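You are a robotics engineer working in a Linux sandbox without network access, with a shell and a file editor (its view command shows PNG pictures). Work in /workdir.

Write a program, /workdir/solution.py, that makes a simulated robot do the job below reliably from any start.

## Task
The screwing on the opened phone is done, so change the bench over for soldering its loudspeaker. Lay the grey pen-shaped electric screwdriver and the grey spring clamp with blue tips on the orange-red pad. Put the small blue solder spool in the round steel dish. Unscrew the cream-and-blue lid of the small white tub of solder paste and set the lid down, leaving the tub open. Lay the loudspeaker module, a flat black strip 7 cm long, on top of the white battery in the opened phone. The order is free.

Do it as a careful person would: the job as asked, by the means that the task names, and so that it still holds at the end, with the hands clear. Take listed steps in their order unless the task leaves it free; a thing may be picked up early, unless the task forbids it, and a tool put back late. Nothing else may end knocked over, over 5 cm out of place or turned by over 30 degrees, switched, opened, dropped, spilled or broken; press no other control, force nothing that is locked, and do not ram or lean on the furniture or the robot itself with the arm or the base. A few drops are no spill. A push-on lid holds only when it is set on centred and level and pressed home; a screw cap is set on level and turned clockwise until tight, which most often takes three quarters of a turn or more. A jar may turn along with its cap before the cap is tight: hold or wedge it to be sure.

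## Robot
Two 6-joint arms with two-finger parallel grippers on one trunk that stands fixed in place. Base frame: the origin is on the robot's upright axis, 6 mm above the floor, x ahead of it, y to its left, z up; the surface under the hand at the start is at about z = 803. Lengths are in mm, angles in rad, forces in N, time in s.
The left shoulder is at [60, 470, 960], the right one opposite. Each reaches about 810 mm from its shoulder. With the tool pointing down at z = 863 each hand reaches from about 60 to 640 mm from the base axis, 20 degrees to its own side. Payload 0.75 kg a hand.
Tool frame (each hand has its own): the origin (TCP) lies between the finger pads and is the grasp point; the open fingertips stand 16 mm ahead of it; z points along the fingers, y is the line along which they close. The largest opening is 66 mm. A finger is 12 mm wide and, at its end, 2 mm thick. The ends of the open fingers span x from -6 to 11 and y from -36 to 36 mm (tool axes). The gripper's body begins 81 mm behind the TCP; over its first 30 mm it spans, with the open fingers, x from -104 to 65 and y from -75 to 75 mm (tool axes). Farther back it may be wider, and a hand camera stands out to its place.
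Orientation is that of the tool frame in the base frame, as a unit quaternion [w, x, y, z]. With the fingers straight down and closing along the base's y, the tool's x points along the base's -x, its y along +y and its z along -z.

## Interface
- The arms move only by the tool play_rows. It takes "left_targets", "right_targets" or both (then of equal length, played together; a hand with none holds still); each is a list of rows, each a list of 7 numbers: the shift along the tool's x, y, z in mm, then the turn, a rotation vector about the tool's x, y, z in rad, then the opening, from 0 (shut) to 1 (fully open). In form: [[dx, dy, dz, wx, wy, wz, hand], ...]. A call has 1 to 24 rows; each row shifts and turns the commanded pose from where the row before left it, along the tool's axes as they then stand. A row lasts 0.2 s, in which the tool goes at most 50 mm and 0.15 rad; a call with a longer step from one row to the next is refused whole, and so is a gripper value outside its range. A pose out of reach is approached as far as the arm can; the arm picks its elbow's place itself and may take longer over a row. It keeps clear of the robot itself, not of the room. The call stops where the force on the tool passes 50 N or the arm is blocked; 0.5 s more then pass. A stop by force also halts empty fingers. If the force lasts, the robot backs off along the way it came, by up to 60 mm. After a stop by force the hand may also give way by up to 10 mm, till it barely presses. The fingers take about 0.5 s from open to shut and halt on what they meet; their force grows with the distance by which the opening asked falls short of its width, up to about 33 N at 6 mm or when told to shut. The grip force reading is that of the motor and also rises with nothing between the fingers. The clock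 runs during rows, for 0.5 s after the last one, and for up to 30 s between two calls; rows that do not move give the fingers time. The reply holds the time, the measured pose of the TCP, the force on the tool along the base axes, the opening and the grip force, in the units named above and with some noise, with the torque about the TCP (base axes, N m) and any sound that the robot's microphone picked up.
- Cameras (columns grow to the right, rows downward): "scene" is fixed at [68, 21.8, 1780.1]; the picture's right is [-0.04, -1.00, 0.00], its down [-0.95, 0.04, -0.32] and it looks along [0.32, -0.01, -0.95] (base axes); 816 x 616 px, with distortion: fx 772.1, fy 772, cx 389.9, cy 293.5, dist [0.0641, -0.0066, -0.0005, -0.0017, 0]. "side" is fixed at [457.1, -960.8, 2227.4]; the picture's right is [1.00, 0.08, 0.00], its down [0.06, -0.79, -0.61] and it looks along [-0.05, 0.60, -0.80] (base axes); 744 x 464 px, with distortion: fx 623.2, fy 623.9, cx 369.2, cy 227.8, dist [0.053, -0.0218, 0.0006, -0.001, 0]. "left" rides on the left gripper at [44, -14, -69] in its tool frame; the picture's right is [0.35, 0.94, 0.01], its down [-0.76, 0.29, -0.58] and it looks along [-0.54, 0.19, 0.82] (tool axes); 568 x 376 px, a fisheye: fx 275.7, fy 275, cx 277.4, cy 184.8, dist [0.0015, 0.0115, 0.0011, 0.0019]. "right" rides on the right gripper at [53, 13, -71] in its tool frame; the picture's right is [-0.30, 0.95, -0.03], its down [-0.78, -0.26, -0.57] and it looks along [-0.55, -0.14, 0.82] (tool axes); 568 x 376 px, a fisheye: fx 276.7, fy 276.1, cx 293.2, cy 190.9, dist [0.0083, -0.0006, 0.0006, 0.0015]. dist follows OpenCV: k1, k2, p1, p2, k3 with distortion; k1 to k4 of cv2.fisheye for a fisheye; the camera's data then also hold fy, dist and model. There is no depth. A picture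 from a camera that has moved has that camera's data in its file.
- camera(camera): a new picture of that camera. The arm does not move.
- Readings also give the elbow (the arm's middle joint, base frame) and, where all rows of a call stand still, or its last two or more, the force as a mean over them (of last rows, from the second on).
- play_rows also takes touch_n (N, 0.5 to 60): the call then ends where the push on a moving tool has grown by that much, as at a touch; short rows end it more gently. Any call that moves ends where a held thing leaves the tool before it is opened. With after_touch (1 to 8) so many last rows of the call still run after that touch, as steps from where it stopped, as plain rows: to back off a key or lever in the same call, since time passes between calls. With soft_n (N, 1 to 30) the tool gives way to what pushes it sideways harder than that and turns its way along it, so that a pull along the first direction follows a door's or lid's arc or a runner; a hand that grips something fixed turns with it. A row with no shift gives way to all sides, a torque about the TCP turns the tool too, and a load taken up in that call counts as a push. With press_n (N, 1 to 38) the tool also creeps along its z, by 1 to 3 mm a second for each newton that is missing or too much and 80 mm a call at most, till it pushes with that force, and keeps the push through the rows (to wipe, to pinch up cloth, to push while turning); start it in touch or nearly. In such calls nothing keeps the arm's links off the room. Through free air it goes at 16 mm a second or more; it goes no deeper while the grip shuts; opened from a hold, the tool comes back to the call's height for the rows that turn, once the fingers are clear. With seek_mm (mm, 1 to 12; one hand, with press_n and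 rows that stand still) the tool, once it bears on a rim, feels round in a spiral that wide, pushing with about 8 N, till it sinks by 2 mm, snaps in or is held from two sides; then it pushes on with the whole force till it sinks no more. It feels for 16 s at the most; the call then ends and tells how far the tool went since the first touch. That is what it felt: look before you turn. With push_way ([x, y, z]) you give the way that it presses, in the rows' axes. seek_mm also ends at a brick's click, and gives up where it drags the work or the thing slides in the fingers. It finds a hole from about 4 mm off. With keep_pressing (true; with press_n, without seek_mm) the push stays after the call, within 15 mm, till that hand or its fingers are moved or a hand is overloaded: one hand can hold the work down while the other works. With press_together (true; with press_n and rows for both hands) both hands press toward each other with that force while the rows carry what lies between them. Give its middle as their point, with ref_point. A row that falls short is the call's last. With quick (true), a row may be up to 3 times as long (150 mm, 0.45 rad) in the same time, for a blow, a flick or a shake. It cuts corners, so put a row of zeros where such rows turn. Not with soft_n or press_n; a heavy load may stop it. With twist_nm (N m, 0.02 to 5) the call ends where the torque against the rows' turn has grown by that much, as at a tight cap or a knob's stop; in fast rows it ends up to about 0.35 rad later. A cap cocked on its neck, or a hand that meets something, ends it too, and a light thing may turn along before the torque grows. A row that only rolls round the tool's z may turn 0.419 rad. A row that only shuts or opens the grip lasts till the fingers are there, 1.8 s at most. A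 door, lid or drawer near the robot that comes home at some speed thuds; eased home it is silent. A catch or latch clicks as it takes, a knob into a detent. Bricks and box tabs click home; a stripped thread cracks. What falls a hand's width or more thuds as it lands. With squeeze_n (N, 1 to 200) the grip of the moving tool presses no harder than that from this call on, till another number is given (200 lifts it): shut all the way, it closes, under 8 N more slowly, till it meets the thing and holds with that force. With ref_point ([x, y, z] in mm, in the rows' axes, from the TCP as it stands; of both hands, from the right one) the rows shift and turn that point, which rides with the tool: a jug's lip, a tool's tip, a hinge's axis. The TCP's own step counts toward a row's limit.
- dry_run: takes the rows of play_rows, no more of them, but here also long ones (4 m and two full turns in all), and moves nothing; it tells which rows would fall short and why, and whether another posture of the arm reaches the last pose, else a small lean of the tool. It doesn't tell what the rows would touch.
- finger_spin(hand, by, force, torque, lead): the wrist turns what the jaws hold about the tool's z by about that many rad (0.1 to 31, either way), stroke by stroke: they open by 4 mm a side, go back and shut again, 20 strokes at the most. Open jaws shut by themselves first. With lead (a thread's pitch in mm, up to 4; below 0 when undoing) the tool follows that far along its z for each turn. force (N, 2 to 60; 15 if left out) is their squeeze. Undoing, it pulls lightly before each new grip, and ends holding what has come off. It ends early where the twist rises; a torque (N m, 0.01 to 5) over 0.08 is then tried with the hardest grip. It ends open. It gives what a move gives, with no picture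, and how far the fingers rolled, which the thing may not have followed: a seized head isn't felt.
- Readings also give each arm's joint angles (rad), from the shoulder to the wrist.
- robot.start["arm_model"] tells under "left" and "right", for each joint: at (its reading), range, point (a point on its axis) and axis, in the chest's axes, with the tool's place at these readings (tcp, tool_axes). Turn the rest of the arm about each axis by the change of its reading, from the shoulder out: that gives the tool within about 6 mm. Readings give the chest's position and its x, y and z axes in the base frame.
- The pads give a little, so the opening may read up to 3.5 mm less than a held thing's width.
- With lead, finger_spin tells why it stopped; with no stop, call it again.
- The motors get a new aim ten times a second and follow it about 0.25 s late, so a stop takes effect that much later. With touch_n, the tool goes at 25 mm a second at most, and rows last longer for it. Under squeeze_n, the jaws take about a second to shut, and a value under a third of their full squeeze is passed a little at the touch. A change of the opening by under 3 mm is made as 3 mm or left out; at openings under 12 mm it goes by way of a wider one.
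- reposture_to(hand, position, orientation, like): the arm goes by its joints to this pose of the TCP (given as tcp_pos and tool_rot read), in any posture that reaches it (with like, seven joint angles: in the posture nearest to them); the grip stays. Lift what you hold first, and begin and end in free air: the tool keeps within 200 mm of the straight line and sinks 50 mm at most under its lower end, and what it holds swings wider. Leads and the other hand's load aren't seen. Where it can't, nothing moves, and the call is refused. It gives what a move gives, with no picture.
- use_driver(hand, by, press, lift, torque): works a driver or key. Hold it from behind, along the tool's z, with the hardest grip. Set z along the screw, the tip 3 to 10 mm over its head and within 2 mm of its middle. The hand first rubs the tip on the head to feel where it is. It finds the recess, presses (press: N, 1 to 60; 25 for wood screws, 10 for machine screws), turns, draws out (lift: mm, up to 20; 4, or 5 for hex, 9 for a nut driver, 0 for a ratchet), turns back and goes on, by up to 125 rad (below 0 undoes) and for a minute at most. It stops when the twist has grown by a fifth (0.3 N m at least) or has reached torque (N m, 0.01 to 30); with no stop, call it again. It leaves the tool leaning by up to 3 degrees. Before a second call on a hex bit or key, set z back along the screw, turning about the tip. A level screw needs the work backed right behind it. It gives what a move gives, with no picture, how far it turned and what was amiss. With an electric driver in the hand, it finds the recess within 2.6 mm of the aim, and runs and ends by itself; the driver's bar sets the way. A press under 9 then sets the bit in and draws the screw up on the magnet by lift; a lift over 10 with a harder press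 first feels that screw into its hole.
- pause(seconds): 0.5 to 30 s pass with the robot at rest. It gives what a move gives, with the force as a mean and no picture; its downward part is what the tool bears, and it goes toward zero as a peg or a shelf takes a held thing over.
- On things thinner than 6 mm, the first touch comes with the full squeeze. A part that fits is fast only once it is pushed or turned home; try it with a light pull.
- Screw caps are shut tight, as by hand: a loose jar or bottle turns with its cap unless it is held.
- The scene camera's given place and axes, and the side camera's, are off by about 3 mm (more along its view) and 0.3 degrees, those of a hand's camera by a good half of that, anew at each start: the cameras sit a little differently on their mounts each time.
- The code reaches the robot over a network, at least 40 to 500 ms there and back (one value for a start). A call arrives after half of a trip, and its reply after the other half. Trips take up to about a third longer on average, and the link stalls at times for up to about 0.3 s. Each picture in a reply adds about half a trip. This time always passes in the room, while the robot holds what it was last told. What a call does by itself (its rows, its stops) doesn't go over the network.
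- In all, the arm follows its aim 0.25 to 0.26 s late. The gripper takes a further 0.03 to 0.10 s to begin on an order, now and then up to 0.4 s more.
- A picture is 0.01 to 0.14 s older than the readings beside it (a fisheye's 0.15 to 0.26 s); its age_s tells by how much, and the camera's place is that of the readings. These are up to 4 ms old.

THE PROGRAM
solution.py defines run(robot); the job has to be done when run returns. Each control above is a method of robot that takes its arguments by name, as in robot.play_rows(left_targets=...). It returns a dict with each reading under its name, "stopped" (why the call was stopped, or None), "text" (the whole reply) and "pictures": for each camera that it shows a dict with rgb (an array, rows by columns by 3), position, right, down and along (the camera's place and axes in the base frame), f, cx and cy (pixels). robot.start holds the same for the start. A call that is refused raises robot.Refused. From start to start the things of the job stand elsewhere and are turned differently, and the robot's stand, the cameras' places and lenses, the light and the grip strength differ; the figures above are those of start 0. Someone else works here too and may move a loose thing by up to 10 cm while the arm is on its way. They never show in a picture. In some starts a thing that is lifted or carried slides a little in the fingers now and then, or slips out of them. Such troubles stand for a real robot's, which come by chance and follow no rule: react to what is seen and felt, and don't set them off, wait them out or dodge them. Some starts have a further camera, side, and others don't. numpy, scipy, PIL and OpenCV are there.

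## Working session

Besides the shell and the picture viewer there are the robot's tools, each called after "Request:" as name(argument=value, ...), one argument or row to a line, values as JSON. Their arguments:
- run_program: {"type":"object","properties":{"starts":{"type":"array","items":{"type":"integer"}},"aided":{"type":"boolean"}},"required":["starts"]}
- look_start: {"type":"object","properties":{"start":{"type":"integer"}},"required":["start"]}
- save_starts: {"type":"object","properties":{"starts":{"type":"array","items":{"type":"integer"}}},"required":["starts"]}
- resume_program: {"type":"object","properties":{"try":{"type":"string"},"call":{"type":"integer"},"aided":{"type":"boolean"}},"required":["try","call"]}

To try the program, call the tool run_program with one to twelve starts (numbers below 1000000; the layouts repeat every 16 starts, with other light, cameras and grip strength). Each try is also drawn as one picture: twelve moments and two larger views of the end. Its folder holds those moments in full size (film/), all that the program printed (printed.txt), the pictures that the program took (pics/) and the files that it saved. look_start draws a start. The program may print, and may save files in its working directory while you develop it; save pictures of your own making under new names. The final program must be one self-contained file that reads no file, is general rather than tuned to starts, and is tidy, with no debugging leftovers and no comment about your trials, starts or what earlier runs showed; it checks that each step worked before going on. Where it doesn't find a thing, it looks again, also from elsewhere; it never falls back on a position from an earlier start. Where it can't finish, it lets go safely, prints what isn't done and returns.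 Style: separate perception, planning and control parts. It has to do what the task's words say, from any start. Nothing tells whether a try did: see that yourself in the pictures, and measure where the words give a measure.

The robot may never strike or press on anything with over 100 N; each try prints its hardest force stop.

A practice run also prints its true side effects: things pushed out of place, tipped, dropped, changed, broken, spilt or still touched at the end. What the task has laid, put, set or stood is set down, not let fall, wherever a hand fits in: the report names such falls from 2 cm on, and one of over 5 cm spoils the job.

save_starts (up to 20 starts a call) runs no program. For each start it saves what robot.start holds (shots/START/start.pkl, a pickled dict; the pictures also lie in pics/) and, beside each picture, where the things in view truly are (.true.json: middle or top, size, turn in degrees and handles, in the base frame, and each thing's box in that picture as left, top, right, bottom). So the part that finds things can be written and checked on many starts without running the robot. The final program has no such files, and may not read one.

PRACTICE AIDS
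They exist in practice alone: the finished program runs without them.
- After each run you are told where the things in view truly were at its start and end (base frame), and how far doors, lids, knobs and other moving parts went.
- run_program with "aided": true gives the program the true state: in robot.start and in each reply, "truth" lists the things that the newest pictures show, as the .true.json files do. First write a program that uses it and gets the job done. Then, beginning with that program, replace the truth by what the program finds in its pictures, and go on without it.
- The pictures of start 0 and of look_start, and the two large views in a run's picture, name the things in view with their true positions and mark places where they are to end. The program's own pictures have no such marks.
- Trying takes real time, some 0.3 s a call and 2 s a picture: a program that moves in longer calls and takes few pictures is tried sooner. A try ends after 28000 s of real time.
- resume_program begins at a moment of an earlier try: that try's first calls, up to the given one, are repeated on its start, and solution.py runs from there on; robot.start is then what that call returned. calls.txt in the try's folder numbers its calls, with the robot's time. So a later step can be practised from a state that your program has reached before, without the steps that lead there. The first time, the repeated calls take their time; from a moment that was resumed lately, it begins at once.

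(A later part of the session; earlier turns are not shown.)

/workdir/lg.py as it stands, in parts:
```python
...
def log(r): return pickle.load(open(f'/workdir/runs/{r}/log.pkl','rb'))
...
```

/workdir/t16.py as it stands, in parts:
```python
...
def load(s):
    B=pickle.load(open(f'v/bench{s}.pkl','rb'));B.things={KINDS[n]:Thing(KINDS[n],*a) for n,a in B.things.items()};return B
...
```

```bash
cd /workdir && cat src/c_calibration.py src/e_space.py; cat lg.py dev_a.py dev_trace.py dev_rec.py
```

```text
# =============================================================================
# Perception: where the cameras and hands truly are, from landmarks on the bench
# =============================================================================

BENCH_AREA = ((190.0, -560.0), (780.0, 560.0))
TINY = 1e-5  # the step for numerical slopes
USUAL_RELIEF = 8.0  # how high things stand on the bench, on average
PATCH = 10  # half the width of a landmark's patch, in cells
# The likely size of each unknown error.
ARM_ERRORS = np.array([0.015, 0.015, 0.015, 0.05, 0.05, 0.05,  # the joints' offsets
                       0.01, 0.01, 0.01, 0.01,  # their sag under the arm's weight
                       0.4, 0.4, 0.4, 0.003, 0.003, 0.003])  # the camera's mount
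FIXED_CAMERA_ERRORS = np.array([2.5, 2.5, 5, 0.004, 0.004, 0.004])
SINGLE_VIEW_ERRORS = np.array([0.4, 0.4, 0.4, 0.002, 0.002, 0.002])


def well_seen(view, points):
    """Which points a view shows from not too flat an angle."""
    rays = place_of(view.pose) - points
    return (sample(view.valid, view.project(points)) > 0) & (rays[..., Z] > 0.55 * norm(rays))


def landmarks_of(view, height):
    """Points of a level, spread evenly over a view's picture."""
    grid = level_grid(*BENCH_AREA, height, 3.0)
    points = grid[well_seen(view, grid)]
    if not len(points):
        return points
    squares = view.project(points) / 14
    order = np.argsort(norm(squares - np.round(squares)))
    return points[order][np.unique(np.round(squares[order]), axis=0, return_index=True)[1]]


def texture(view, grid):
    """The fine detail of a view from above, and where a whole patch of it is seen."""
    pixels = view.project(grid)
    colours = np.log(sample(blurred(view.rgb, view.blur_for(grid)), pixels) + 12)
    seen = sample(view.valid, pixels).astype(np.float32)
    mean = blurred(colours * seen[..., None], 3.5) / (blurred(seen, 3.5)[..., None] + 1e-6)
    return blurred((colours - mean) * seen[..., None], 0.8), cv2.blur(seen, (2 * PATCH + 1,) * 2) > 0.9


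def match_patch(patch, window):
    """A patch's offset from a window's middle and how unsure that is, in cells; or None."""
    fit = cv2.matchTemplate(window, patch, cv2.TM_CCORR_NORMED)
    a, b = np.unravel_index(fit.argmax(), fit.shape)
    if fit[a, b] < 0.62 or min(a, b) == 0 or max(a, b) == len(fit) - 1:
        return None
    top = fit[a - 1:a + 2, b - 1:b + 2].astype(float)
    skew = (top[0, 0] + top[2, 2] - top[0, 2] - top[2, 0]) / 4
    bend = -np.array([[top[:, 1] @ [1, -2, 1], skew], [skew, top[1] @ [1, -2, 1]]])
    sharpness = np.linalg.eigvalsh(bend)[0]
    if sharpness < 0.035:
        return None
    peak = [a, b] + np.linalg.solve(bend, [top[2, 1] - top[0, 1], top[1, 2] - top[1, 0]]) / 2
    return peak - len(fit) // 2, 0.1 + 0.3 * np.sqrt(abs(1 - top[1, 1]) / sharpness)


def match_views(view, other, landmarks, height, coarseness, reach):
    """Find a view's landmarks in another, within reach cells of where a level puts them.

    A row holds the landmark's number, its ray in each camera's axes, the doubt in mm and the contrast.
    """
    rays = landmarks - place_of(view.pose)
    points = landmarks + rays * (height - landmarks[:, Z:]) / rays[:, Z:]
    shared = np.flatnonzero(well_seen(other, points))
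    if len(shared) < 12:
        return np.zeros((0, 9))
    area, border = points[shared], PATCH + reach + 1
    cell = np.percentile(np.maximum(view.pixel_size(area), other.pixel_size(area)), 40)
    cell *= coarseness * (1.1 if other.camera in HANDS else 0.7)
    grid = level_grid(area.min(0) - (border + 2) * cell, area.max(0) + (border + 2) * cell, height, cell)
    (one, one_whole), (two, two_whole) = texture(view, grid), texture(other, grid)
    rows = []
    for number, (i, j) in zip(shared, np.round((area - grid[0, 0])[:, :2] / cell).astype(int)):
        patch = one[i - PATCH:i + PATCH + 1, j - PATCH:j + PATCH + 1]
        found = one_whole[i, j] and two_whole[i, j] and match_patch(
            patch, two[i - border:i + border + 1, j - border:j + border + 1])
        if found:
            one_whole[i - 5:i + 6, j - 5:j + 6] = False
            rows.append([number, *points[number], *(points[number] + cell * np.r_[found[0], 0]),
                         cell * found[1], patch.std()])
    rows = np.reshape(rows, (-1, 9))
    rows[:, 1:4] = apply(np.linalg.inv(view.pose), rows[:, 1:4])
    rows[:, 4:7] = apply(np.linalg.inv(other.pose), rows[:, 4:7])
    return rows


def level_hits(poses, rays, heights):
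    """Where rays, each from its camera pose, come to a height."""
    ways = np.einsum("nij,nj->ni", poses[:, :3, :3], rays)
    return (place_of(poses) + ways * ((heights - poses[:, Z, 3]) / ways[:, Z])[:, None])[:, :2]


def lowest_level(heights, guess):
    """The lowest height at which many points lie."""
    levels = guess + np.arange(-40, 40, 0.1)
    crowd = np.exp(-0.5 * (heights - levels[:, None])**2).sum(1)
    return levels[np.argmax((crowd >= 0.4 * crowd.max()) & (crowd == ndimage.maximum_filter1d(crowd, 61)))]


def finger_shift(views, mount):
    """How far a hand's camera sits from its given place, from the outline of the open fingers."""
    grey = np.mean([np.log(view.rgb.mean(-1) + 8) for view in views], 0).astype(np.float32)

    def outline(moved):
        pixels, normals = [], []
        for side, corners in zip((1, -1), finger_corners(np.mean([view.opening for view in views]))):
            for a, b, start, end in FINGER_OUTLINE:
                points = corners[a] + np.linspace(start, end, 8)[:, None] * (corners[b] - corners[a])
                pixels.append(views[0].pixels_of(apply(np.linalg.inv(mount), points - moved)))
                along = np.gradient(pixels[-1], axis=0)
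                normals.append(along[:, ::-1] * [-side, side] / norm(along)[:, None])
        return np.vstack(pixels), np.vstack(normals)

    moved, across = np.zeros(3), np.arange(-14, 14.1, 0.25)
    for _ in range(3):
        pixels, normals = outline(moved)
        rise = ndimage.gaussian_filter1d(sample(grey, pixels[:, None] + across[:, None] * normals[:, None]), 3, order=1)
        edges = pixels + across[rise.argmax(1), None] * normals
        moved = least_squares(lambda by: np.r_[((outline(by)[0] - edges) * normals).sum(1), by / 6], moved, loss="soft_l1").x
    return moved


def joint_errors(hand, joints, errors):
    """By how much the true joint angles differ from the read ones."""
    forearm, wrist, tool = arm_frames(hand, joints)
    reach = norm((place_of(wrist) + 60 * tool[..., :3, Z] - shoulder_of(hand))[..., :2])
    elbow = UPPER_ARM[X] * np.cos(joints[..., 1]) + UPPER_ARM[Z] * np.sin(joints[..., 1])
    hanging = np.cross(tool[..., :3, Z], -UP)
    loads = np.stack([reach / 400 - 1, (reach - elbow) / 300 - 1, -SIDE[hand] * (hanging * forearm[..., :3, X]).sum(-1),
                      (hanging * wrist[..., :3, Y]).sum(-1)], -1)
    return errors[:6] + (loads * errors[6:10]) @ np.eye(6)[1:5]


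class Bundle:
    """All sightings of landmarks as flat arrays. Each has two rays, which should meet at its height."""

    def __init__(self, views, landmarks, matches):
        self.views = views
        self.firsts = dict(zip(landmarks, np.cumsum([0, *map(len, landmarks.values())])))
        self.heights = np.concatenate([points[:, Z] for points in landmarks.values()])
        self.rows = np.vstack([*matches.values()])
        self.marks = np.concatenate([self.firsts[pair[0]] + rows[:, 0] for pair, rows in matches.items()]).astype(int)
        self.pairs = np.repeat([[*map(views.index, pair)] for pair in matches], [*map(len, matches.values())], 0)
        self.doubts = self.rows[:, 7]
        self.plain = np.bincount(self.marks, self.rows[:, 8] < 0.06, len(self.heights)) > 0

    def gaps(self, step=np.zeros(13)):
        """How far the rays lie apart, after a step in both cameras' poses and in the height."""
        poses, heights = np.array([view.pose for view in self.views]), self.heights[self.marks] + step[12]
        return (level_hits((poses @ from_step(step[:6]))[self.pairs[:, 0]], self.rows[:, 1:4], heights)
                - level_hits((poses @ from_step(step[6:12]))[self.pairs[:, 1]], self.rows[:, 4:7], heights))

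    def equations(self, tolerance):
        """Normal equations in the views' poses, the bench's height and the landmarks' heights."""
        gaps, allowed = self.gaps(), tolerance * self.doubts[:, None]
        weights = 1 / (1 + (norm(gaps)[:, None] / allowed / 2)**2) / allowed
        slopes = np.stack([(self.gaps(step) - gaps) * weights / TINY for step in TINY * np.eye(13)], -1)
        size = 6 * len(self.views) + 1
        columns = np.repeat(np.c_[(6 * self.pairs[..., None] + np.arange(6)).reshape(-1, 12), size + self.marks], 2, 0)
        jacobian = sparse.csr_matrix((slopes.ravel(), columns.ravel(), np.arange(0, columns.size + 1, 13)),
                                     (gaps.size, size + len(self.heights)))
        return jacobian.T @ jacobian, -jacobian.T @ (gaps * weights).ravel()


class Calibration:
    """The true poses of cameras and hands, and the bench's height, fitted to all views so far."""

    def __init__(self):
        self.height = None
        self.views, self.mounts = [], {}
        self.matches = {}  # by pair of views
        self.landmarks = {}  # by view
        self.likely = {hand: ARM_ERRORS for hand in HANDS}  # by camera and by view, as are the errors
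        self.errors = {hand: 0 * ARM_ERRORS for hand in HANDS}
        self.agreeing = np.zeros(0)  # by view, how many of its sightings fit

    def true_joints(self, hand, read):
        return read + joint_errors(hand, read, self.errors[hand])

    def read_joints(self, hand, true):
        return true - joint_errors(hand, true - self.errors[hand][:6], self.errors[hand])

    def pose_of(self, view, shared, own):
        if view.camera not in HANDS:
            return view.given @ from_step(shared)
        tool = tool_pose(view.camera, view.joints + joint_errors(view.camera, view.joints, shared))
        return tool @ shift(FINGERTIP) @ from_step(shared[10:] + own) @ shift(-FINGERTIP) @ self.mounts[view.camera]

    def enter(self, view):
        """Give a view its pose, as far as that is known without looking at it."""
        self.views.append(view)
        for key, likely in ((view.camera, FIXED_CAMERA_ERRORS), (view, SINGLE_VIEW_ERRORS)):
            self.likely.setdefault(key, likely)
            self.errors.setdefault(key, 0 * likely)
        if view.camera in HANDS:
            self.find_mount(view.camera)
            for corners in finger_corners(view.opening):
                view.hide(apply(np.linalg.inv(self.mounts[view.camera]), corners))
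        view.pose = self.pose_of(view, self.errors[view.camera], self.errors[view])

    def find_mount(self, hand):
        views = [view for view in self.views if view.camera == hand]
        given = np.array([np.linalg.inv(tool_pose(hand, view.joints)) @ view.given for view in views])
        mount = given[0] @ from_step(step_between(given[0], given).mean(0))
        for view in views:
            view.joints = joints_for(hand, view.given @ np.linalg.inv(mount))
        wide = [view for view in views if view.opening > FULL_OPENING - 1]
        self.mounts[hand] = shift(finger_shift(wide, mount)) @ mount if wide else mount

    def tie(self, view):
        """Match a hand's view with the earlier ones that share most with it, and fit everything anew."""
        landmarks = landmarks_of(view, self.height + 5)
        if len(landmarks) < 12:
            return
        fixed = {other.camera: other for other in self.views[::-1] if other.camera not in HANDS}
        moving = sorted(self.landmarks, key=lambda other: -np.sum(
            well_seen(other, landmarks) * np.minimum(view.pixel_size(landmarks) / other.pixel_size(landmarks), 1)))
        earlier = sum(other.camera == view.camera for other in moving)
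        for coarseness, reach in ((2, 26), (2, 10), (1, 5))[(earlier > 0) + (earlier > 2):]:
            landmarks = self.landmarks[view] = landmarks_of(view, self.height + 5)
            for other in [*fixed.values(), *moving[:4]]:
                rows = np.vstack([match_views(view, other, landmarks, self.height + above, coarseness, reach)
                                  for above in ((0, 11) if coarseness == 1 else (5,))])
                rows = rows[np.argsort(rows[:, 7])]
                self.matches[view, other] = rows[np.unique(rows[:, 0], return_index=True)[1]]
            self.adjust([coarseness * reach, reach, 3, 2, 1.5, 1.5, 1.5, 1.5])

    def place_views(self, errors):
        """Take all errors from one vector, and set the views' poses by them."""
        self.errors = dict(zip(self.errors, np.split(errors, np.cumsum([*map(len, self.errors.values())]))))
        for view in self.views:
            view.pose = self.pose_of(view, self.errors[view.camera], self.errors[view])

    def pose_slopes(self):
        """How each view's pose changes with each of the errors."""
        rows = []
        for view in self.views:
            errors = np.r_[self.errors[view.camera], self.errors[view]]
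            poses = np.array([self.pose_of(view, each[:-6], each[-6:]) for each in errors + TINY * np.eye(len(errors))])
            slopes = step_between(view.pose, poses).T / TINY
            blocks = {view.camera: slopes[:, :-6], view: slopes[:, -6:]}
            rows.append([blocks.get(key, np.zeros((6, len(each)))) for key, each in self.errors.items()])
        return np.block(rows)

    def adjust(self, tolerances):
        """Bundle adjustment: Gauss-Newton steps in the errors, the bench's height and the landmarks' heights."""
        bundle = Bundle(self.views, self.landmarks, self.matches)
        if len(bundle.rows) < 10:
            return
        likely, errors = np.concatenate([*self.likely.values(), [30]]), np.concatenate([*self.errors.values()])
        self.place_views(errors)
        chain = sparse.block_diag([self.pose_slopes(), [[1]]]).toarray()
        size = len(chain)
        over_bench = sparse.hstack([sparse.csr_matrix((len(bundle.heights), size - 1)),
                                    -np.ones((len(bundle.heights), 1)), sparse.eye(len(bundle.heights))])
        for tolerance in tolerances:
            normal, pull = bundle.equations(tolerance)
            bare = bundle.plain & (normal.diagonal()[size:] * tolerance**2 > 1)
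            weights = np.full(len(bare), (15.0 * len(self.landmarks))**-2)
            if tolerance < 2 and bare.sum() > 40:
                self.height = lowest_level(bundle.heights[bare], self.height)
                weights += 3 * bare * np.clip(1 - ((bundle.heights - self.height) / 2.5)**2, 0, 1)**2
            normal = (normal + over_bench.T @ sparse.diags(weights) @ over_bench).tocsr()
            pull -= over_bench.T @ (weights * (bundle.heights - self.height))
            link, inverse = normal[:size, size:], sparse.diags(1 / normal.diagonal()[size:])
            reduced = (normal[:size, :size] - link @ inverse @ link.T).toarray()
            step = np.linalg.solve(chain.T @ reduced @ chain + np.diag(likely**-2),
                                   chain.T @ (pull[:size] - link @ inverse @ pull[size:]) - np.r_[errors, 0] / likely**2)
            bundle.heights += inverse @ (pull[size:] - link.T @ (chain @ step))
            self.height, errors = self.height + step[-1], errors + step[:-1]
            self.place_views(errors)
        for view, landmarks in self.landmarks.items():
            landmarks[:, Z] = bundle.heights[bundle.firsts[view]:][:len(landmarks)]
        self.agreeing = np.bincount(bundle.pairs[:, 0], norm(bundle.gaps()) < 2 * bundle.doubts, len(self.views))


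def rough_height(fixed, moving):
    """The level at which the hands' views agree best with a fixed view."""
    def agreement(view, height):
        rows = match_views(view, fixed, landmarks_of(view, height), height, 2, 26)
        if len(rows) < 5:
            return 0, 0
        fit, inliers = cv2.estimateAffinePartial2D(*(apply(each.pose, rays)[:, :2].astype(np.float32) for each, rays in (
            (view, rows[:, 1:4]), (fixed, rows[:, 4:7]))), ransacReprojThreshold=6)
        near, far = view.pose[Z, 3] - height, fixed.pose[Z, 3] - height
        ratio = norm(fit[:, 0])
        return inliers.sum(), height + (1 - ratio) / (1 / near - ratio / far)

    votes = np.array([agreement(view, height) for view in moving for height in range(680, 860, 30)])
    if votes[:, 0].max() < 12:
        raise Trouble("the hands' cameras and the scene camera show nothing in common")
    return np.average(votes[:, 1], weights=votes[:, 0]**2) - USUAL_RELIEF
# =============================================================================
# Planning: room for the arms, and paths through it
# =============================================================================

MARGIN = 12.0  # kept from obstacles wherever there is room


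def ball_grid(xs, ys, zs, radius):
    return [(x, y, z, radius) for x, y, z in itertools.product(xs, ys, zs)]


# The arm as balls (x, y, z, radius), in the frames that arm_frames gives.
FOREARM_BALLS = np.array(ball_grid((-20, -55, -90), (-20, 20), (0,), 34)
                         + ball_grid((-130, -170, -210, -250, -300), (0,), (0,), 36))
WRIST_BALLS = np.array(ball_grid((0, 25, 50), (0,), (0,), 28) + ball_grid((45,), (0,), (20,), 25))
GRIPPER_BALLS = np.array(ball_grid((-2, 24), np.linspace(-50, 50, 7), (-84,), 16)
                         + ball_grid((-20, 0), (0,), (-114,), 22)
                         + ball_grid((-42, -54, -66), (0,), (-128,), 11)
                         + ball_grid((-75,), (-11, 11), (-121,), 17)
                         + ball_grid((-97,), (-11, 11), (-111,), 17))
# One finger, with y counted outward from its pad.
FINGER_BALLS = np.array(ball_grid((-1, 6), (1,), (13,), 3) + ball_grid((-2, 7), (3,), (0,), 6)
                        + ball_grid((-4, 9), (7,), (-22,), 10) + ball_grid((-8, 12), (14,), (-52,), 17)
                        + ball_grid((10,), (28,), (-76,), 14))
HAND_CAMERA_RADIUS = 17.0


@dataclass
class Block:
    """An obstacle: a box or an upright cylinder about a pose, grown by a radius."""
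    pose: np.ndarray
    half: np.ndarray
    radius: float = 0.0
    is_round: bool = False

    @classmethod
    def between(cls, frame, low, high, radius=0.0, is_round=False):
        low, high = np.array(low, float), np.array(high, float)
        return cls(frame @ shift((low + high) / 2), (high - low) / 2, radius, is_round)

    def distance(self, points):
        local = np.abs((points - place_of(self.pose)) @ self.pose[:3, :3])
        if self.is_round:
            local[..., X], local[..., Y] = norm(local[..., :2]), 0
        beyond = local - self.half
        return norm(np.maximum(beyond, 0)) + np.minimum(beyond.max(-1), 0) - self.radius


TRUNK = Block.between(np.eye(4), (-190, -600, 783), (190, 600, 833))


@dataclass
class Body:
    """The shape of one arm, with its fingers at some opening and whatever they hold."""
    hand: str
    camera: np.ndarray
    opening: float = FULL_OPENING
    load: np.ndarray = None

    def tool_balls(self):
        finger = FINGER_BALLS + [0, self.opening / 2, 0, 0]
        parts = [GRIPPER_BALLS, [[*self.camera, HAND_CAMERA_RADIUS]], finger, finger * [1, -1, 1, 1]]
        return np.vstack(parts + ([] if self.load is None else [self.load]))

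    def balls(self, joints):
        """The balls' centres in the base frame, and their radii."""
        groups = (FOREARM_BALLS, WRIST_BALLS, self.tool_balls())
        centres = [group[:, :3] @ np.swapaxes(frame[..., :3, :3], -1, -2) + frame[..., None, :3, 3]
                   for group, frame in zip(groups, arm_frames(self.hand, joints))]
        return np.concatenate(centres, -2), np.vstack(groups)[:, 3]


@dataclass
class Space:
    """What one arm has to keep clear of: blocks, and the other arm's balls."""
    body: Body
    blocks: list
    other: tuple = None

    def gaps(self, joints):
        """The distance to each obstacle; far below zero outside the joints' ranges."""
        centres, radii = self.body.balls(joints)
        gaps = [(block.distance(centres) - radii).min(-1) for block in self.blocks]
        if self.other is not None:
            others, other_radii = self.other
            squares = (centres**2).sum(-1)[..., None] + (others**2).sum(-1) - 2 * centres @ others.T
            gaps.append((np.sqrt(np.abs(squares)) - other_radii - radii[:, None]).min((-1, -2)))
        return np.where(within_range(joints)[..., None], np.stack(gaps, -1), -1000.0)

    def gaps_at(self, poses):
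        return self.gaps(joints_for(self.body.hand, poses))

    def clearance_at(self, poses):
        return self.gaps_at(poses).min(-1)

    def is_free(self, start, end, margin):
        """Whether the straight way keeps the margin from each obstacle, or at least what its ends keep."""
        joints = straight_way(self.body.hand, start, end, 6.0, 0.06)
        if np.abs(np.diff(joints, axis=0)).max() > 0.3:
            return False
        gaps = self.gaps(joints)
        return bool(np.all(gaps >= np.minimum(gaps[[0, -1]].min(0), margin) - 1))


def straight_way(hand, start, end, stride, turn):
    """Joint angles along a straight line of the TCP. The tool turns the way its joints allow."""
    ends = joints_for(hand, np.array([start, end]))
    rough = tool_pose(hand, np.linspace(*ends, 13))
    fastest_turn = 12 * norm(step_between(rough[:-1], rough[1:])[:, 3:]).max()
    count = 2 + int(max(norm(place_of(end) - place_of(start)) / stride, fastest_turn / turn))
    poses = tool_pose(hand, np.linspace(*ends, count))
    poses[:, :3, 3] = np.linspace(place_of(start), place_of(end), count)
    return joints_for(hand, poses)


def scattered_poses(space, start, goal, margin, spread):
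    """Free poses round the way between two."""
    hand, random = space.body.hand, np.random.default_rng(0)
    ends = joints_for(hand, np.array([start, goal]))
    shares = np.clip(random.uniform(-0.3, 1.3, (900, 3)), 0, 1)
    poses = tool_pose(hand, ends[0] + shares[:, :1] * (ends[1] - ends[0])
                      + spread * random.normal(0, [0, 0, 0, 0.08, 0.08, 0.25], (900, 6)))
    poses[:, :3, 3] = (place_of(start) + shares[:, [1, 1, 2]] * (place_of(goal) - place_of(start))
                       + spread * random.normal([-20, 15 * SIDE[hand], 8], [35, 45, 14], (900, 3)))
    return poses[np.all(space.gaps_at(poses) >= np.minimum(space.gaps(ends).max(0), margin + 2), -1)][:90]


def find_route(space, start, goal):
    """Poses, the goal last, with free straight ways between them: a lazily checked road map."""
    for margin, spread in ((MARGIN, 0.4), (MARGIN, 1.0), (0.6 * MARGIN, 0.4), (MARGIN, 2.0), (0.6 * MARGIN, 1.5)):
        if space.is_free(start, goal, margin):
            return [goal]
        nodes = np.concatenate([[start, goal], scattered_poses(space, start, goal, margin, spread)])
        joints, places = joints_for(space.body.hand, nodes), place_of(nodes) * [1, 1, 2]
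        costs = norm(places[:, None] - places) + 40 * norm(joints[:, None] - joints) + 25
        checked = set()
        while len(checked) < 300:
            before = dijkstra(costs, indices=0, return_predecessors=True)[1]
            if before[1] < 0:
                break
            route = [1]
            while route[0] != 0:
                route.insert(0, before[route[0]])
            for a, b in zip(route, route[1:]):
                if (a, b) not in checked:
                    checked.add((a, b))
                    if not space.is_free(nodes[a], nodes[b], margin):
                        costs[a, b] = costs[b, a] = np.inf
                        break
            else:
                return list(nodes[route[1:]])
    raise NoWay(f"no free way for the {space.body.hand} arm")
import pickle,sys,numpy as np,cam,cv2
def log(r): return pickle.load(open(f'/workdir/runs/{r}/log.pkl','rb'))
def moves(L):
    last={}
    for i,(n,k,r) in enumerate(L):
        T=r.get('truth') or [];T=T['things'] if isinstance(T,dict) else T
        names=[t['name'] for t in T]
        for t in T:
            if names.count(t['name'])>1 or t['name'] in('phone screw','sim tray'): continue
            p=np.r_[t.get('centre',t.get('top')),t.get('yaw',0)]
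            if t['name'] in last and np.abs(p-last[t['name']]).max()>1.5: print(i,n,t['name'],last[t['name']],'->',p)
            if t['name'] not in last or np.abs(p-last[t['name']]).max()>1.5: last[t['name']]=p
def pics(L,idx,n=2,name='p.jpg'):
    ims=[]
    for i in idx:
        im=np.ascontiguousarray(list(L[i][2]['pictures'].values())[0]['rgb']);im=cv2.resize(im,(568,376));cv2.putText(im,str(i),(5,20),0,.7,(255,255,0),2);ims.append(im)
    cam.save(name,cam.grid(ims,n))
if __name__=='__main__':
    L=log(sys.argv[1])
    if len(sys.argv)>2: pics(L,[int(a) for a in sys.argv[2:]],3 if len(sys.argv)>6 else 2)
    else: moves(L)
FOL=[];_f=Arm.follow
def follow(s,way):
    a=dict(h=s.hand,i=len(REC.log),q0=s.read_joints(),l0=s.lead(),way=s.calibration.read_joints(s.hand,way),w=s.order);_f(s,way);FOL.append(dict(a,q1=s.read_joints(),l1=s.lead()))
Arm.follow=follow
_lh=TubOpener.lid_height
def lh(s): P(' rel',tips_of(np.linalg.inv(s.held.frame)@s.left.pose),s.left.width,s.right.width);return _lh(s)
TubOpener.lid_height=lh
_ho=TubOpener.hand_over
def ho(s):
    H=s.handover;P('HO',place_of(H.frame),np.degrees([yaw_of(H.frame),np.arccos(H.frame[2,2]),*H.stroke]));_ho(s);P('holder',tips_of(np.linalg.inv(s.held.frame)@s.right.pose))
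TubOpener.hand_over=ho
_si=Station.__init__;ST=[]
def si(s,r): ST.append(s);_si(s,r)
Station.__init__=si
_ti=Trouble.__init__
def ti(s,*a): P('TROUBLE',*a);_ti(s,*a)
Trouble.__init__=ti
_run=run
def run(robot):
    global REC
    REC=robot=Rec(robot)
    try: _run(robot)
    finally:
        robot.dump();pickle.dump(FOL,open('follow.pkl','wb'));dump_bench(ST[0])
def traced(cls,*names):
    for n in names:
        def wrap(f,n=n):
            def g(self,*a,**k):
                t=time.process_time();r=f(self,*a,**k);TRACE(self,n,a,k,r,time.process_time()-t);return r
            return g
        setattr(cls,n,wrap(getattr(cls,n)))
OUT=open('trace.txt','w')
def P(*a): print(len(REC.log)-1,*a,file=OUT,flush=True)
def TRACE(self,n,a,k,r,t):
    if n=='move': m=step_between(a[0][-1],self.pose);P(' move',self.hand[0],len(a[0]),tips_of(self.pose),'miss',tips_of(self.pose)-tips_of(a[0][-1]),round(np.degrees(norm(m[3:])),1),'F',self.read('force'),'w',self.width)
    elif n=='grip': P(' grip',a,self.width,self.read('grip_force'),tips_of(self.pose))
    elif n=='locate': P(' locate',a[0].name,[v.camera[0] for v in a[1]][:3],r and (r.place,round(np.degrees(r.yaw)),round(float(r.scale),3),round(float(r.score),2)),f'{t:.1f}s')
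    elif n=='add': P(' add',r.camera,self.calibration.agreeing[-1:],'h',round(self.height,1),self.calibration.errors[r]*[1,1,1,1e3,1e3,1e3],f'{t:.1f}s')
    elif n=='approach': L=np.linalg.inv(r.thing.pose)@r.grasp;P('approach',a[0].name,r.hand,'cost',round(r.cost),tips_of(L),'yaw',round(np.degrees(yaw_of(L))),'pitch',round(np.degrees(np.arccos(-L[2,2]))),'goal',r.thing_at(r.release).place)
    else: P(n,*(getattr(x,'name','') for x in a))
traced(Arm,'move','grip');traced(Bench,'locate','add');traced(Station,'approach','take','set_down','transfer','search','survey')
def dump_bench(S):
    C=S.bench.calibration
    pickle.dump(dict(views=[dict(camera=v.camera,rgb=v.rgb,lens=v.lens,given=v.given,pose=v.pose,valid=v.valid,joints=v.joints,opening=v.opening) for v in C.views],tied=[v in C.landmarks for v in C.views],height=C.height,mounts=C.mounts,errors={k:e for k,e in C.errors.items() if isinstance(k,str)},things={k.name:(t.place,t.yaw,t.scale) for k,t in S.bench.things.items()}),open('bench.pkl','wb'))
import pickle, time, traceback
np.set_printoptions(suppress=True, linewidth=200, precision=1)
class Rec:
    def __init__(s, robot):
        s.robot=robot; s.start=robot.start; s.Refused=robot.Refused; s.log=[('start',{},robot.start)]
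    def __getattr__(s, name):
        def f(**k):
            r=getattr(s.robot,name)(**k); s.log.append((name,k,r)); return r
        return f
    def dump(s): pickle.dump(s.log,open('log.pkl','wb'))
def things_of(r):
    T=r['truth']; T=T['things'] if isinstance(T,dict) else T
    return {t['name']:t for t in T}
```

```bash
cd /workdir && ls runs; grep -n "HO" runs/011_start1/trace.txt; awk '$1>=118 && $1<=160' runs/011_start1/trace.txt | cut -c1-170; python3 lg.py 011_start1 | cut -c1-140 | tail -20
```

```text
002_start0
003_start0
003_start2
003_start6
004_start6
005_start1
005_start10
005_start12
005_start14
005_start15
005_start2
005_start3
005_start4
005_start5
005_start7
005_start8
005_start9
006_start1
006_start10
006_start3
006_start4
006_start7
006_start9
007_start0
008_start0
009_start0
010_start1
010_start7
011_start1
011_start7
100:126 HO [284.7 153.8 811.9] [  96.5   32.3 -150.     0. ]
120  move l 1 [309.3 171.1 811.8] miss [ 0.3 -0.7  0.5] 0.2 F [-6.8  9.1  2.5] w 47.8
122  move l 1 [309.  171.6 792.3] miss [-0.1 -0.2 -0.3] 0.1 F [ 1.5 -0.2  5. ] w 47.8
123  grip (np.float64(36.78722359236623), 200, 'tub') 35.0 32.9 [309.  171.7 792.1]
124  move l 1 [307.9 172.7 810. ] miss [-1.   0.9 -0.8] 0.5 F [ -0.6   0.9 -10.8] w 35.0
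124 take 
126  move l 1 [283.7 161.6 824.4] miss [ 0.5 -1.5  1.2] 0.6 F [ 2.  -1.4 -7. ] w 35.0
126 HO [284.7 153.8 811.9] [  96.5   32.3 -150.     0. ]
129  move r 1 [294.4  96.  842. ] miss [ 3.6 -3.4 -5. ] 1.1 F [ -8.  -13.5   5. ] w 50.1
133  move r 1 [286.5 128.6 827.4] miss [-1.1 -0.2 -0.9] 0.3 F [ 0.3 -0.6 -9. ] w 50.1
139  move r 1 [285.3 160.3 814.3] miss [1.2 2.  4.7] 0.6 F [  8.8  15.9 -11.8] w 50.1
140  grip (np.float64(33.530021503458805), 200, 'tub') 32.0 32.9 [285.3 159.7 814.4]
140 holder [ 4.3 -1.9  5.1]
145  move l 1 [283.5 161.4 824.9] miss [ 0.1  0.5 -0.4] 0.2 F [ 0.5 -2.8 -7.6] w 43.9
146  grip (np.float64(36.78722359236623), 200, 'lid') 35.2 32.9 [284.5 161.4 825.8]
148  rel [-0.1 -0.5 16.4] 35.2 32.0
149  move l 1 [283.9 163.3 835.5] miss [-2.3 -1.8 -0.8] 0.5 F [  6.6 -11.1 -13.1] w 35.2
149  rel [-0.4 -0.2 16.9] 35.2 32.0
150  move l 1 [285.6 159.6 830.9] miss [ 1.2 -2.4  4.2] 0.7 F [-7.4 11.3 12.6] w 35.2
154 TROUBLE something holds the left hand back
157 TROUBLE the left arm stopped: stopped in row 10 (left hand): the force on the tool passed its limit at 50 N (the readings are from after the stop) (hand on the other 
149 play_rows tub lid [282. 164. 830.  52.] -> [279. 166. 836.  52.]
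150 play_rows solder paste tub [280. 160. 825. -95.] -> [282. 156. 821. -96.]
150 play_rows tub lid [279. 166. 836.  52.] -> [281. 162. 831.  52.]
151 play_rows solder paste tub [282. 156. 821. -96.] -> [280. 157. 821. -95.]
151 play_rows tub lid [281. 162. 831.  52.] -> [279. 164. 832.  52.]
152 play_rows solder paste tub [280. 157. 821. -95.] -> [277. 158. 821. -95.]
152 play_rows tub lid [279. 164. 832.  52.] -> [276. 164. 831.  52.]
153 play_rows solder paste tub [277. 158. 821. -95.] -> [250. 163. 818. -92.]
153 play_rows tub lid [276. 164. 831.  52.] -> [249. 170. 829.  55.]
154 play_rows solder paste tub [250. 163. 818. -92.] -> [246. 164. 819. -91.]
154 play_rows tub lid [249. 170. 829.  55.] -> [244. 171. 829.  56.]
155 play_rows solder paste tub [246. 164. 819. -91.] -> [244. 165. 819. -91.]
156 play_rows solder paste tub [244. 165. 819. -91.] -> [239. 167. 824. -91.]
156 play_rows tub lid [244. 171. 829.  56.] -> [237. 173. 835.  57.]
158 play_rows solder paste tub [239. 167. 824. -91.] -> [241. 166. 825. -91.]
158 play_rows tub lid [237. 173. 835.  57.] -> [240. 172. 835.  57.]
160 play_rows solder paste tub [241. 166. 825. -91.] -> [293. 102. 790. 167.]
160 play_rows loudspeaker module [315. 100. 776.  -3.] -> [330.  88. 776.  10.]
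160 play_rows tub lid [240. 172. 835.  57.] -> [293. 100. 778.  17.]
218 play_rows tweezers leg [ 490. -102.  793.    0.] -> [ 395. -245.  785.    0.]
```

```bash
cd /workdir && grep -n "HO" runs/011_start7/trace.txt; awk '$1>=118 && $1<=202' runs/011_start7/trace.txt | cut -c1-170; python3 lg.py 011_start7 | cut -c1-140 | tail -24
```

```text
100:121 HO [304.6 151.8 738.4] [ 106.4   31.4 -150.     0. ]
121  move l 2 [302.7 158.6 750.1] miss [-1.2  1.8 -4.6] 0.8 F [-2.6 -0.9  3.5] w 32.2
121 HO [304.6 151.8 738.4] [ 106.4   31.4 -150.     0. ]
124  move r 1 [319.8  95.8 768.4] miss [-0.5 -2.9 -4.2] 0.7 F [-10.8 -15.3   7.7] w 48.0
126  move r 1 [311.  128.  754.7] miss [-0.8  0.6  0.3] 0.3 F [4.3 6.3 3.6] w 48.0
132  move r 1 [303.  156.  734.3] miss [-0.3 -0.1 -1.9] 0.4 F [  8.2  13.5 -10.6] w 48.0
133  grip (np.float64(30.956896188453424), 200, 'tub') 29.4 30.2 [302.1 155.4 734.7]
133 holder [ 5.6  1.5 -1.1]
137  move l 1 [303.4 157.7 749.8] miss [ 0.5 -1.  -0.3] 0.5 F [-3.7  5.5  7.8] w 41.1
138  grip (np.float64(33.96413753247461), 200, 'lid') 32.3 30.5 [302.9 157.5 749.7]
140  rel [ 0.9  0.2 14.6] 32.3 29.4
141  move l 1 [303.4 161.7 757. ] miss [-1.  -1.  -0.6] 0.5 F [  9.9 -10.6 -15.3] w 32.3
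141  rel [ 0.6  0.6 14.4] 32.3 29.4
142  move l 1 [307.1 158.1 754.5] miss [4.4 0.1 3.8] 0.7 F [-5.9 10.9 14. ] w 32.3
149  move l 1 [305.9 158.7 755.2] miss [-0.8 -0.1 -0.8] 0.1 F [-3.2 -0.8 -5.6] w 41.2
150  grip (np.float64(33.96413753247461), 200, 'lid') 32.1 30.2 [306.  158.5 755.5]
152  rel [-1.3  0.6 16.4] 32.1 29.4
153  move l 1 [311.  158.7 773.2] miss [ 3.1 -3.   7.6] 1.4 F [  8.1  -9.2 -10.4] w 32.1
153  rel [-10.1  -4.   28. ] 32.1 29.4
154  move l 1 [305.1 166.2 768.1] miss [0.2 0.4 0.4] 0.4 F [4.  0.1 3.9] w 32.1
157  move l 1 [337.5 250.5 728.3] miss [ 0.8 -0.9 -0.1] 0.2 F [ 1.4 -1.2 -8.4] w 32.1
159  move l 1 [336.6 250.2 709.8] miss [-0.1 -1.2  0.1] 0.3 F [ 2.5 -3.3  5.8] w 32.1
161  move l 1 [336.6 252.9 756.4] miss [-0.1  2.5 -1. ] 0.1 F [  8.9  -9.2 -10.6] w 44.1
162 set_down 
164  add left [440.] h 709.4 [ 0.1 -0.2 -0.1  1.3  0.8 -0.1] 2.3s
164  locate lid ['l'] (array([335.3, 250.4, 709.6]), 210, 0.861, 0.9) 0.4s
166  move l 1 [304.5 166.7 766.8] miss [-0.2  0.8 -1. ] 0.5 F [10.7 -5.2 -8.7] w 43.0
170  move l 1 [306.4 157.4 751.3] miss [-1.1  0.8 -0.3] 0.5 F [  4.9  -7.3 -11.8] w 43.0
171  grip (np.float64(30.956896188453424), 20, 'open tub') 30.0 17.4 [306.9 157.7 752.8]
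174  move r 1 [313.4 127.7 759.2] miss [-0.  -0.2  0.1] 0.2 F [ 11.2  17.1 -11.6] w 48.4
175  move r 1 [316.6  96.7 767.2] miss [-3.7 -2.1 -5.4] 0.5 F [  6.6   9.6 -10.8] w 48.4
177  move r 1 [ 295.8 -479.6  996.9] miss [-4.2  0.4 -3.1] 1.0 F [ 0.4  1.4 -9.8] w 48.4
180  move l 1 [309.2 197.4 735.5] miss [-1.3  0.2 -1.1] 0.2 F [ 0.6 -0.8  3.8] w 30.0
182  move l 1 [312.1 195.  720. ] miss [ 1.5 -2.2  1.5] 0.4 F [-7.8  6.7 16.1] w 30.0
184  move l 1 [314.  195.3 757.9] miss [ 1.9 -1.4  0.6] 0.8 F [  7.8 -10.6  -9.4] w 42.0
185 set_down 
187  add left [688.] h 709.4 [-0.   0.  -0.1  0.6 -0.4  0.3] 2.3s
187  locate open tub ['l'] (array([311.8, 197. , 709.5]), 12, 0.889, 0.94) 0.1s
189  move l 2 [318.3 111.1 757.1] miss [-0.6  0.2 -0.3] 0.5 F [-8.  13.6  2.8] w 66.0
191  add left [524.] h 709.4 [ 0.2 -0.2 -0.3 -1.9 -0.  -0.1] 2.3s
191  locate loudspeaker ['l'] (array([345.8, 103.6, 710.3]), 6, 0.888, 0.62) 0.2s
191 approach loudspeaker left cost 117 [-19.5   0.   -1. ] yaw 9 pitch 4 goal [328.8  18.7 718.6]
195  move l 1 [325.5 101.3 726.1] miss [ 0.3 -0.1  0.8] 0.5 F [  9.9 -13.8  -8.5] w 27.2
197  move l 1 [326.1 101.1 709.9] miss [-0.2 -0.6  0.6] 0.2 F [ 2.5 -4.6  5.9] w 27.2
198 TROUBLE the left arm stopped: stopped in row 2 (left hand): the held thing left the tool; the commanded pose is now the measured one
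200  move l 3 [318.6 112.5 754.9] miss [-0.4  1.7 -2.4] 0.4 F [  8.1 -13.1  -9. ] w 10.0
142 play_rows solder paste tub [300. 161. 750.   9.] -> [304. 157. 747.   9.]
142 play_rows tub lid [ 299.  166.  760. -165.] -> [ 302.  163.  757. -164.]
143 play_rows solder paste tub [304. 157. 747.   9.] -> [303. 158. 749.   9.]
150 play_rows tub lid [ 302.  163.  757. -164.] -> [ 301.  164.  759. -164.]
151 play_rows tub lid [ 301.  164.  759. -164.] -> [ 302.  164.  760. -135.]
152 play_rows solder paste tub [303. 158. 749.   9.] -> [306. 158. 749.   9.]
152 play_rows tub lid [ 302.  164.  760. -135.] -> [304. 164. 761. -11.]
153 play_rows solder paste tub [306. 158. 749.   9.] -> [302. 159. 749.   9.]
153 play_rows tub lid [304. 164. 761. -11.] -> [305. 165. 776. -11.]
154 play_rows tub lid [305. 165. 776. -11.] -> [300. 172. 771. -11.]
155 play_rows tub lid [300. 172. 771. -11.] -> [305. 195. 756. -50.]
156 play_rows tub lid [305. 195. 756. -50.] -> [ 331.  258.  729. -151.]
157 play_rows tub lid [ 331.  258.  729. -151.] -> [ 333.  254.  732. -151.]
158 play_rows tub lid [ 333.  254.  732. -151.] -> [ 333.  254.  714. -151.]
160 play_rows tub lid [ 333.  254.  714. -151.] -> [ 332.  253.  710. -150.]
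178 play_rows solder paste tub [302. 159. 749.   9.] -> [303. 160. 752.   0.]
179 play_rows solder paste tub [303. 160. 752.   0.] -> [310. 200. 737. -95.]
180 play_rows solder paste tub [310. 200. 737. -95.] -> [305. 202. 732. -95.]
181 play_rows solder paste tub [305. 202. 732. -95.] -> [305. 203. 717. -95.]
182 play_rows solder paste tub [305. 203. 717. -95.] -> [307. 200. 717. -95.]
198 play_rows loudspeaker module [342. 107. 710.   6.] -> [377. 158. 710.  54.]
198 play_rows small circuit board [372. 157. 709. -35.] -> [362. 178. 709. -31.]
198 play_rows plastic washer [359. 200. 710. -72.] -> [352. 218. 710. -90.]
206 play_rows red test probe [368. 104. 907. 107.] -> [368. 104. 907. 142.]
```

```bash
cd /workdir && cat t19.py; cat ed.py; cat mock.py; python3 - <<'E'
import pickle
L=pickle.load(open('runs/011_start7/log.pkl','rb'))
for i in (152,153,198): print(L[i][2]['text'][:900]);print()
E
```

```text
from sol import *
from lg import log
import sys
np.set_printoptions(suppress=True,linewidth=200,precision=1)
class Lk: pass
def series(L,h):
    l=Lk();l.readings=L[0][2];a=Arm(l,h,Calibration());T=np.eye(4);out=[]
    for i,(n,k,r) in enumerate(L):
        if n=='camera': continue
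        if r['stopped'] or 'out of reach' in r['text']: break
        l.readings=r;rows=k.get(h+'_targets',[]);way=[]
        for row in rows: T=T@from_step(row[:6]);way.append(T)
        out.append(dict(i=i,T=T,way=way,q=a.read_joints(),qr=np.delete(a.read('joint angles'),2),lf=a.lead_by_force(),t=r['t'],moved=len(rows) and np.abs(np.array(rows)[:,:6]).max()>0))
    T=np.array([o['T'] for o in out]);q=np.array([o['q'] for o in out]);lf=np.array([o['lf'] for o in out]);T0=tool_pose(h,q[0])
    f=lambda x:((joints_for(h,T0@from_step(x)@T)-q-lf)*[1,1,1,.4,.4,.4]).ravel()*1e3
    x=least_squares(f,np.zeros(6),loss='soft_l1',x_scale=[1,1,1,.003,.003,.003]).x
    for o in out: o['qc']=joints_for(h,T0@from_step(x)@o['T']);o['wq']=[joints_for(h,T0@from_step(x)@w) for w in o['way']]
    return out,x,f(x).reshape(-1,6).std(0)
if __name__=='__main__':
  L=log(sys.argv[1])
  for h in sys.argv[2:]:
    out,x,sd=series(L,h);print(h,x*[1,1,1,1e3,1e3,1e3],sd)
    for p,o in zip(out,out[1:]):
        if o['moved'] or abs(o['q']-p['q'])[:3].max()>.0015: print(o['i'],len(o['way']),round(o['t']-p['t'],1),'dc',(o['qc']-p['qc'])[:3]*1e3,'dq',(o['q']-p['q'])[:3]*1e3,'lead',(o['qc']-o['q'])*1e3)
def rep(f,*pairs):
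    import glob
    f=glob.glob(f'/workdir/src/{f}_*.py')[0] if len(f)<3 else '/workdir/'+f
    s=open(f).read()
    for a,b in zip(pairs[::2],pairs[1::2]):
        assert s.count(a)==1,(s.count(a),a)
        s=s.replace(a,b)
    open(f,'w').write(s)
def cut(f,a,b,new):
    import glob
    f=glob.glob(f'/workdir/src/{f}_*.py')[0];s=open(f).read();assert s.count(a)==1,a;i=s.index(a);j=s.index(b,i) if b else len(s);open(f,'w').write(s[:i]+new+s[j:])
# ideal robot + fake perception: exercises planning and the job's logic offline
from t16 import *
import sol,traceback,io,contextlib
class Mock:
    Refused=KeyError
    def __init__(s): s.T={h:rest_pose(h) for h in HANDS};s.w={h:66. for h in HANDS};s.n=s.rows=0;s.obj=0;s.start=s.read()
    def read(s):
        r=dict(text='',stopped=None,pictures={h:dict(position=[0,0,0]) for h in HANDS})
        for h in HANDS: r.update({h+'_tcp_pos':place_of(s.T[h]),h+'_joint angles':np.insert(joints_for(h,s.T[h]),2,0),h+'_force':np.zeros(3),h+'_gripper_width':s.w[h]})
        return r
    def pause(s,**k): return s.read()
    def camera(s,camera): return dict(pictures={camera:None})
def station(B):
    R=Mock();S=Station.__new__(Station);S.link=Link(R);S.bench=B;S.carried={};S.placed=set();C=Calibration()
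    S.arms={h:Arm(S.link,h,C) for h in HANDS};S.worst={}
    for h,a in S.arms.items():
        a.camera=apply(B.calibration.mounts[h],[0,0,0])-9*UP
        def follow(way,a=a):
            R.T[a.hand]=tool_pose(a.hand,way[-1]);R.n+=1;R.rows+=len(way);S.link.readings=R.read()
            g=S.space(a.hand,None).gaps(way).min(0)
            for k,v in (('trunk',g[0]),('scope',g[1:10].min())): S.worst[k]=min(S.worst.get(k,99),round(v))
        def open_to(w,a=a,**k): a.order=w/66;R.w[a.hand]=w or R.obj;S.link.readings=R.read()
        def grip(w,f,n,a=a): R.obj=w-2;a.open_to(0)
        a.follow,a.open_to,a.grip,a.view_of=follow,open_to,grip,lambda p:None
    S.look=lambda h:None;S.recognise=lambda k,v:B.things[k];B.calibration.enter=lambda v:None
    return S,R
def job(s):
    B=load(s);S,R=station(B);o=f'{s}:'
    for st in STEPS:
        t=time.time()
        try: st.do(S);o+=f' {st.is_done(S)} {time.time()-t:.0f}s'
        except Trouble as e: o+=f' [{e} '+' '.join(f'{f.name}:{f.lineno}' for f in traceback.extract_tb(e.__traceback__)[2:])+']';[S.free(h) for h in HANDS]
    [S.rest(h) for h in HANDS];print(o,R.n,R.rows,S.worst,flush=True)
if __name__=='__main__':
    from multiprocessing import Pool
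    with Pool(2) as P: P.map(job,[int(a) if a.isdigit() else a for a in sys.argv[1:]] or S)
t: 419.5
left_tcp_pos: [295.1, 164.4, 770.2]
left_tool_rot: [0.171, 0.761, -0.591, 0.207]
left_force: [7.2, -1.7, -7.6]
left_mean force: [7.06, -2.69, -7.61]
left_torque: [-0.2, 0.16, -0.09]
left_gripper_width: 32.1
left_grip_force: 30.2
left_joint angles: [0.768, 0.394, 0.0, 2.318, 1.7, 0.291, 0.953]
left_elbow: [182.9, 352.1, 1214.0]
right_tcp_pos: [315.3, 144.0, 755.1]
right_tool_rot: [-0.301, 0.684, -0.532, -0.399]
right_force: [2.7, 0.8, -5.4]
right_mean force: [3.18, 1.56, -4.55]
right_torque: [0.0, -0.13, -0.23]
right_gripper_width: 29.4
right_grip_force: 30.2
right_joint angles: [0.979, 1.134, 0.0, 1.07, 1.47, 0.717, -1.946]
right_elbow: [226.0, -222.9, 1032.9]
left joints allow a turn about the tool's z of: [4.014, -2.094]
chest position: [0.2, 0.2, 960.2]
chest axes: [[1.0, 0.0, 0.0], [0.0, 1.0, 0.0], [0.0, 0.0, 1.0]]

t: 422.1
left_tcp_pos: [296.8, 165.7, 784.2]
left_tool_rot: [0.172, 0.757, -0.591, 0.219]
left_force: [8.1, -9.2, -10.4]
left_mean force: [7.25, -9.25, -10.46]
left_torque: [0.36, -0.25, 0.25]
left_gripper_width: 32.1
left_grip_force: 30.0
left_joint angles: [0.761, 0.347, 0.0, 2.335, 1.67, 0.293, 0.976]
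left_elbow: [174.1, 361.0, 1222.1]
right_tcp_pos: [312.5, 145.4, 755.0]
right_tool_rot: [-0.3, 0.685, -0.53, -0.4]
right_force: [2.4, 3.1, -6.3]
right_mean force: [2.74, 2.91, -5.63]
right_torque: [0.01, -0.05, -0.07]
right_gripper_width: 29.4
right_grip_force: 29.6
right_joint angles: [0.984, 1.134, 0.0, 1.07, 1.47, 0.717, -1.946]
right_elbow: [224.1, -223.0, 1033.2]
left joints allow a turn about the tool's z of: [4.014, -2.094]
chest position: [0.2, 0.2, 960.2]
chest axes: [[1.0, 0.0, 0.0], [0.0, 1.0, 0.0], [0.0, 0.0, 1.0]]

t: 536.6
left_tcp_pos: [321.6, 108.1, 724.0]
left_tool_rot: [-0.025, 0.991, 0.124, 0.049]
left_force: [-1.1, 2.5, 0.9]
left_mean force: [0.5, -1.95, 4.52]
left_torque: [-0.22, -0.21, -0.07]
left_gripper_width: 0.0
left_grip_force: 23.7
left_joint angles: [0.995, 0.73, 0.0, 1.672, -0.164, 0.749, -1.777]
left_elbow: [193.0, 265.0, 1143.8]
right_tcp_pos: [298.1, -474.6, 1013.9]
right_tool_rot: [-0.002, 0.0, 1.0, 0.018]
right_force: [-1.6, -0.1, -2.1]
right_mean force: [0.47, 0.69, -9.39]
right_torque: [-0.03, -0.29, 0.01]
right_gripper_width: 48.4
right_grip_force: 0.1
right_joint angles: [-0.049, -0.384, 0.0, 2.112, 0.035, 1.421, -0.056]
right_elbow: [3.0, -466.9, 1261.0]
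left joints allow a turn about the tool's z of: [1.222, -4.712]
chest position: [0.2, 0.2, 960.2]
chest axes: [[1.0, 0.0, 0.0], [0.0, 1.0, 0.0], [0.0, 0.0, 1.0]]
stopped in row 2 (left hand): the held thing left the tool;
```

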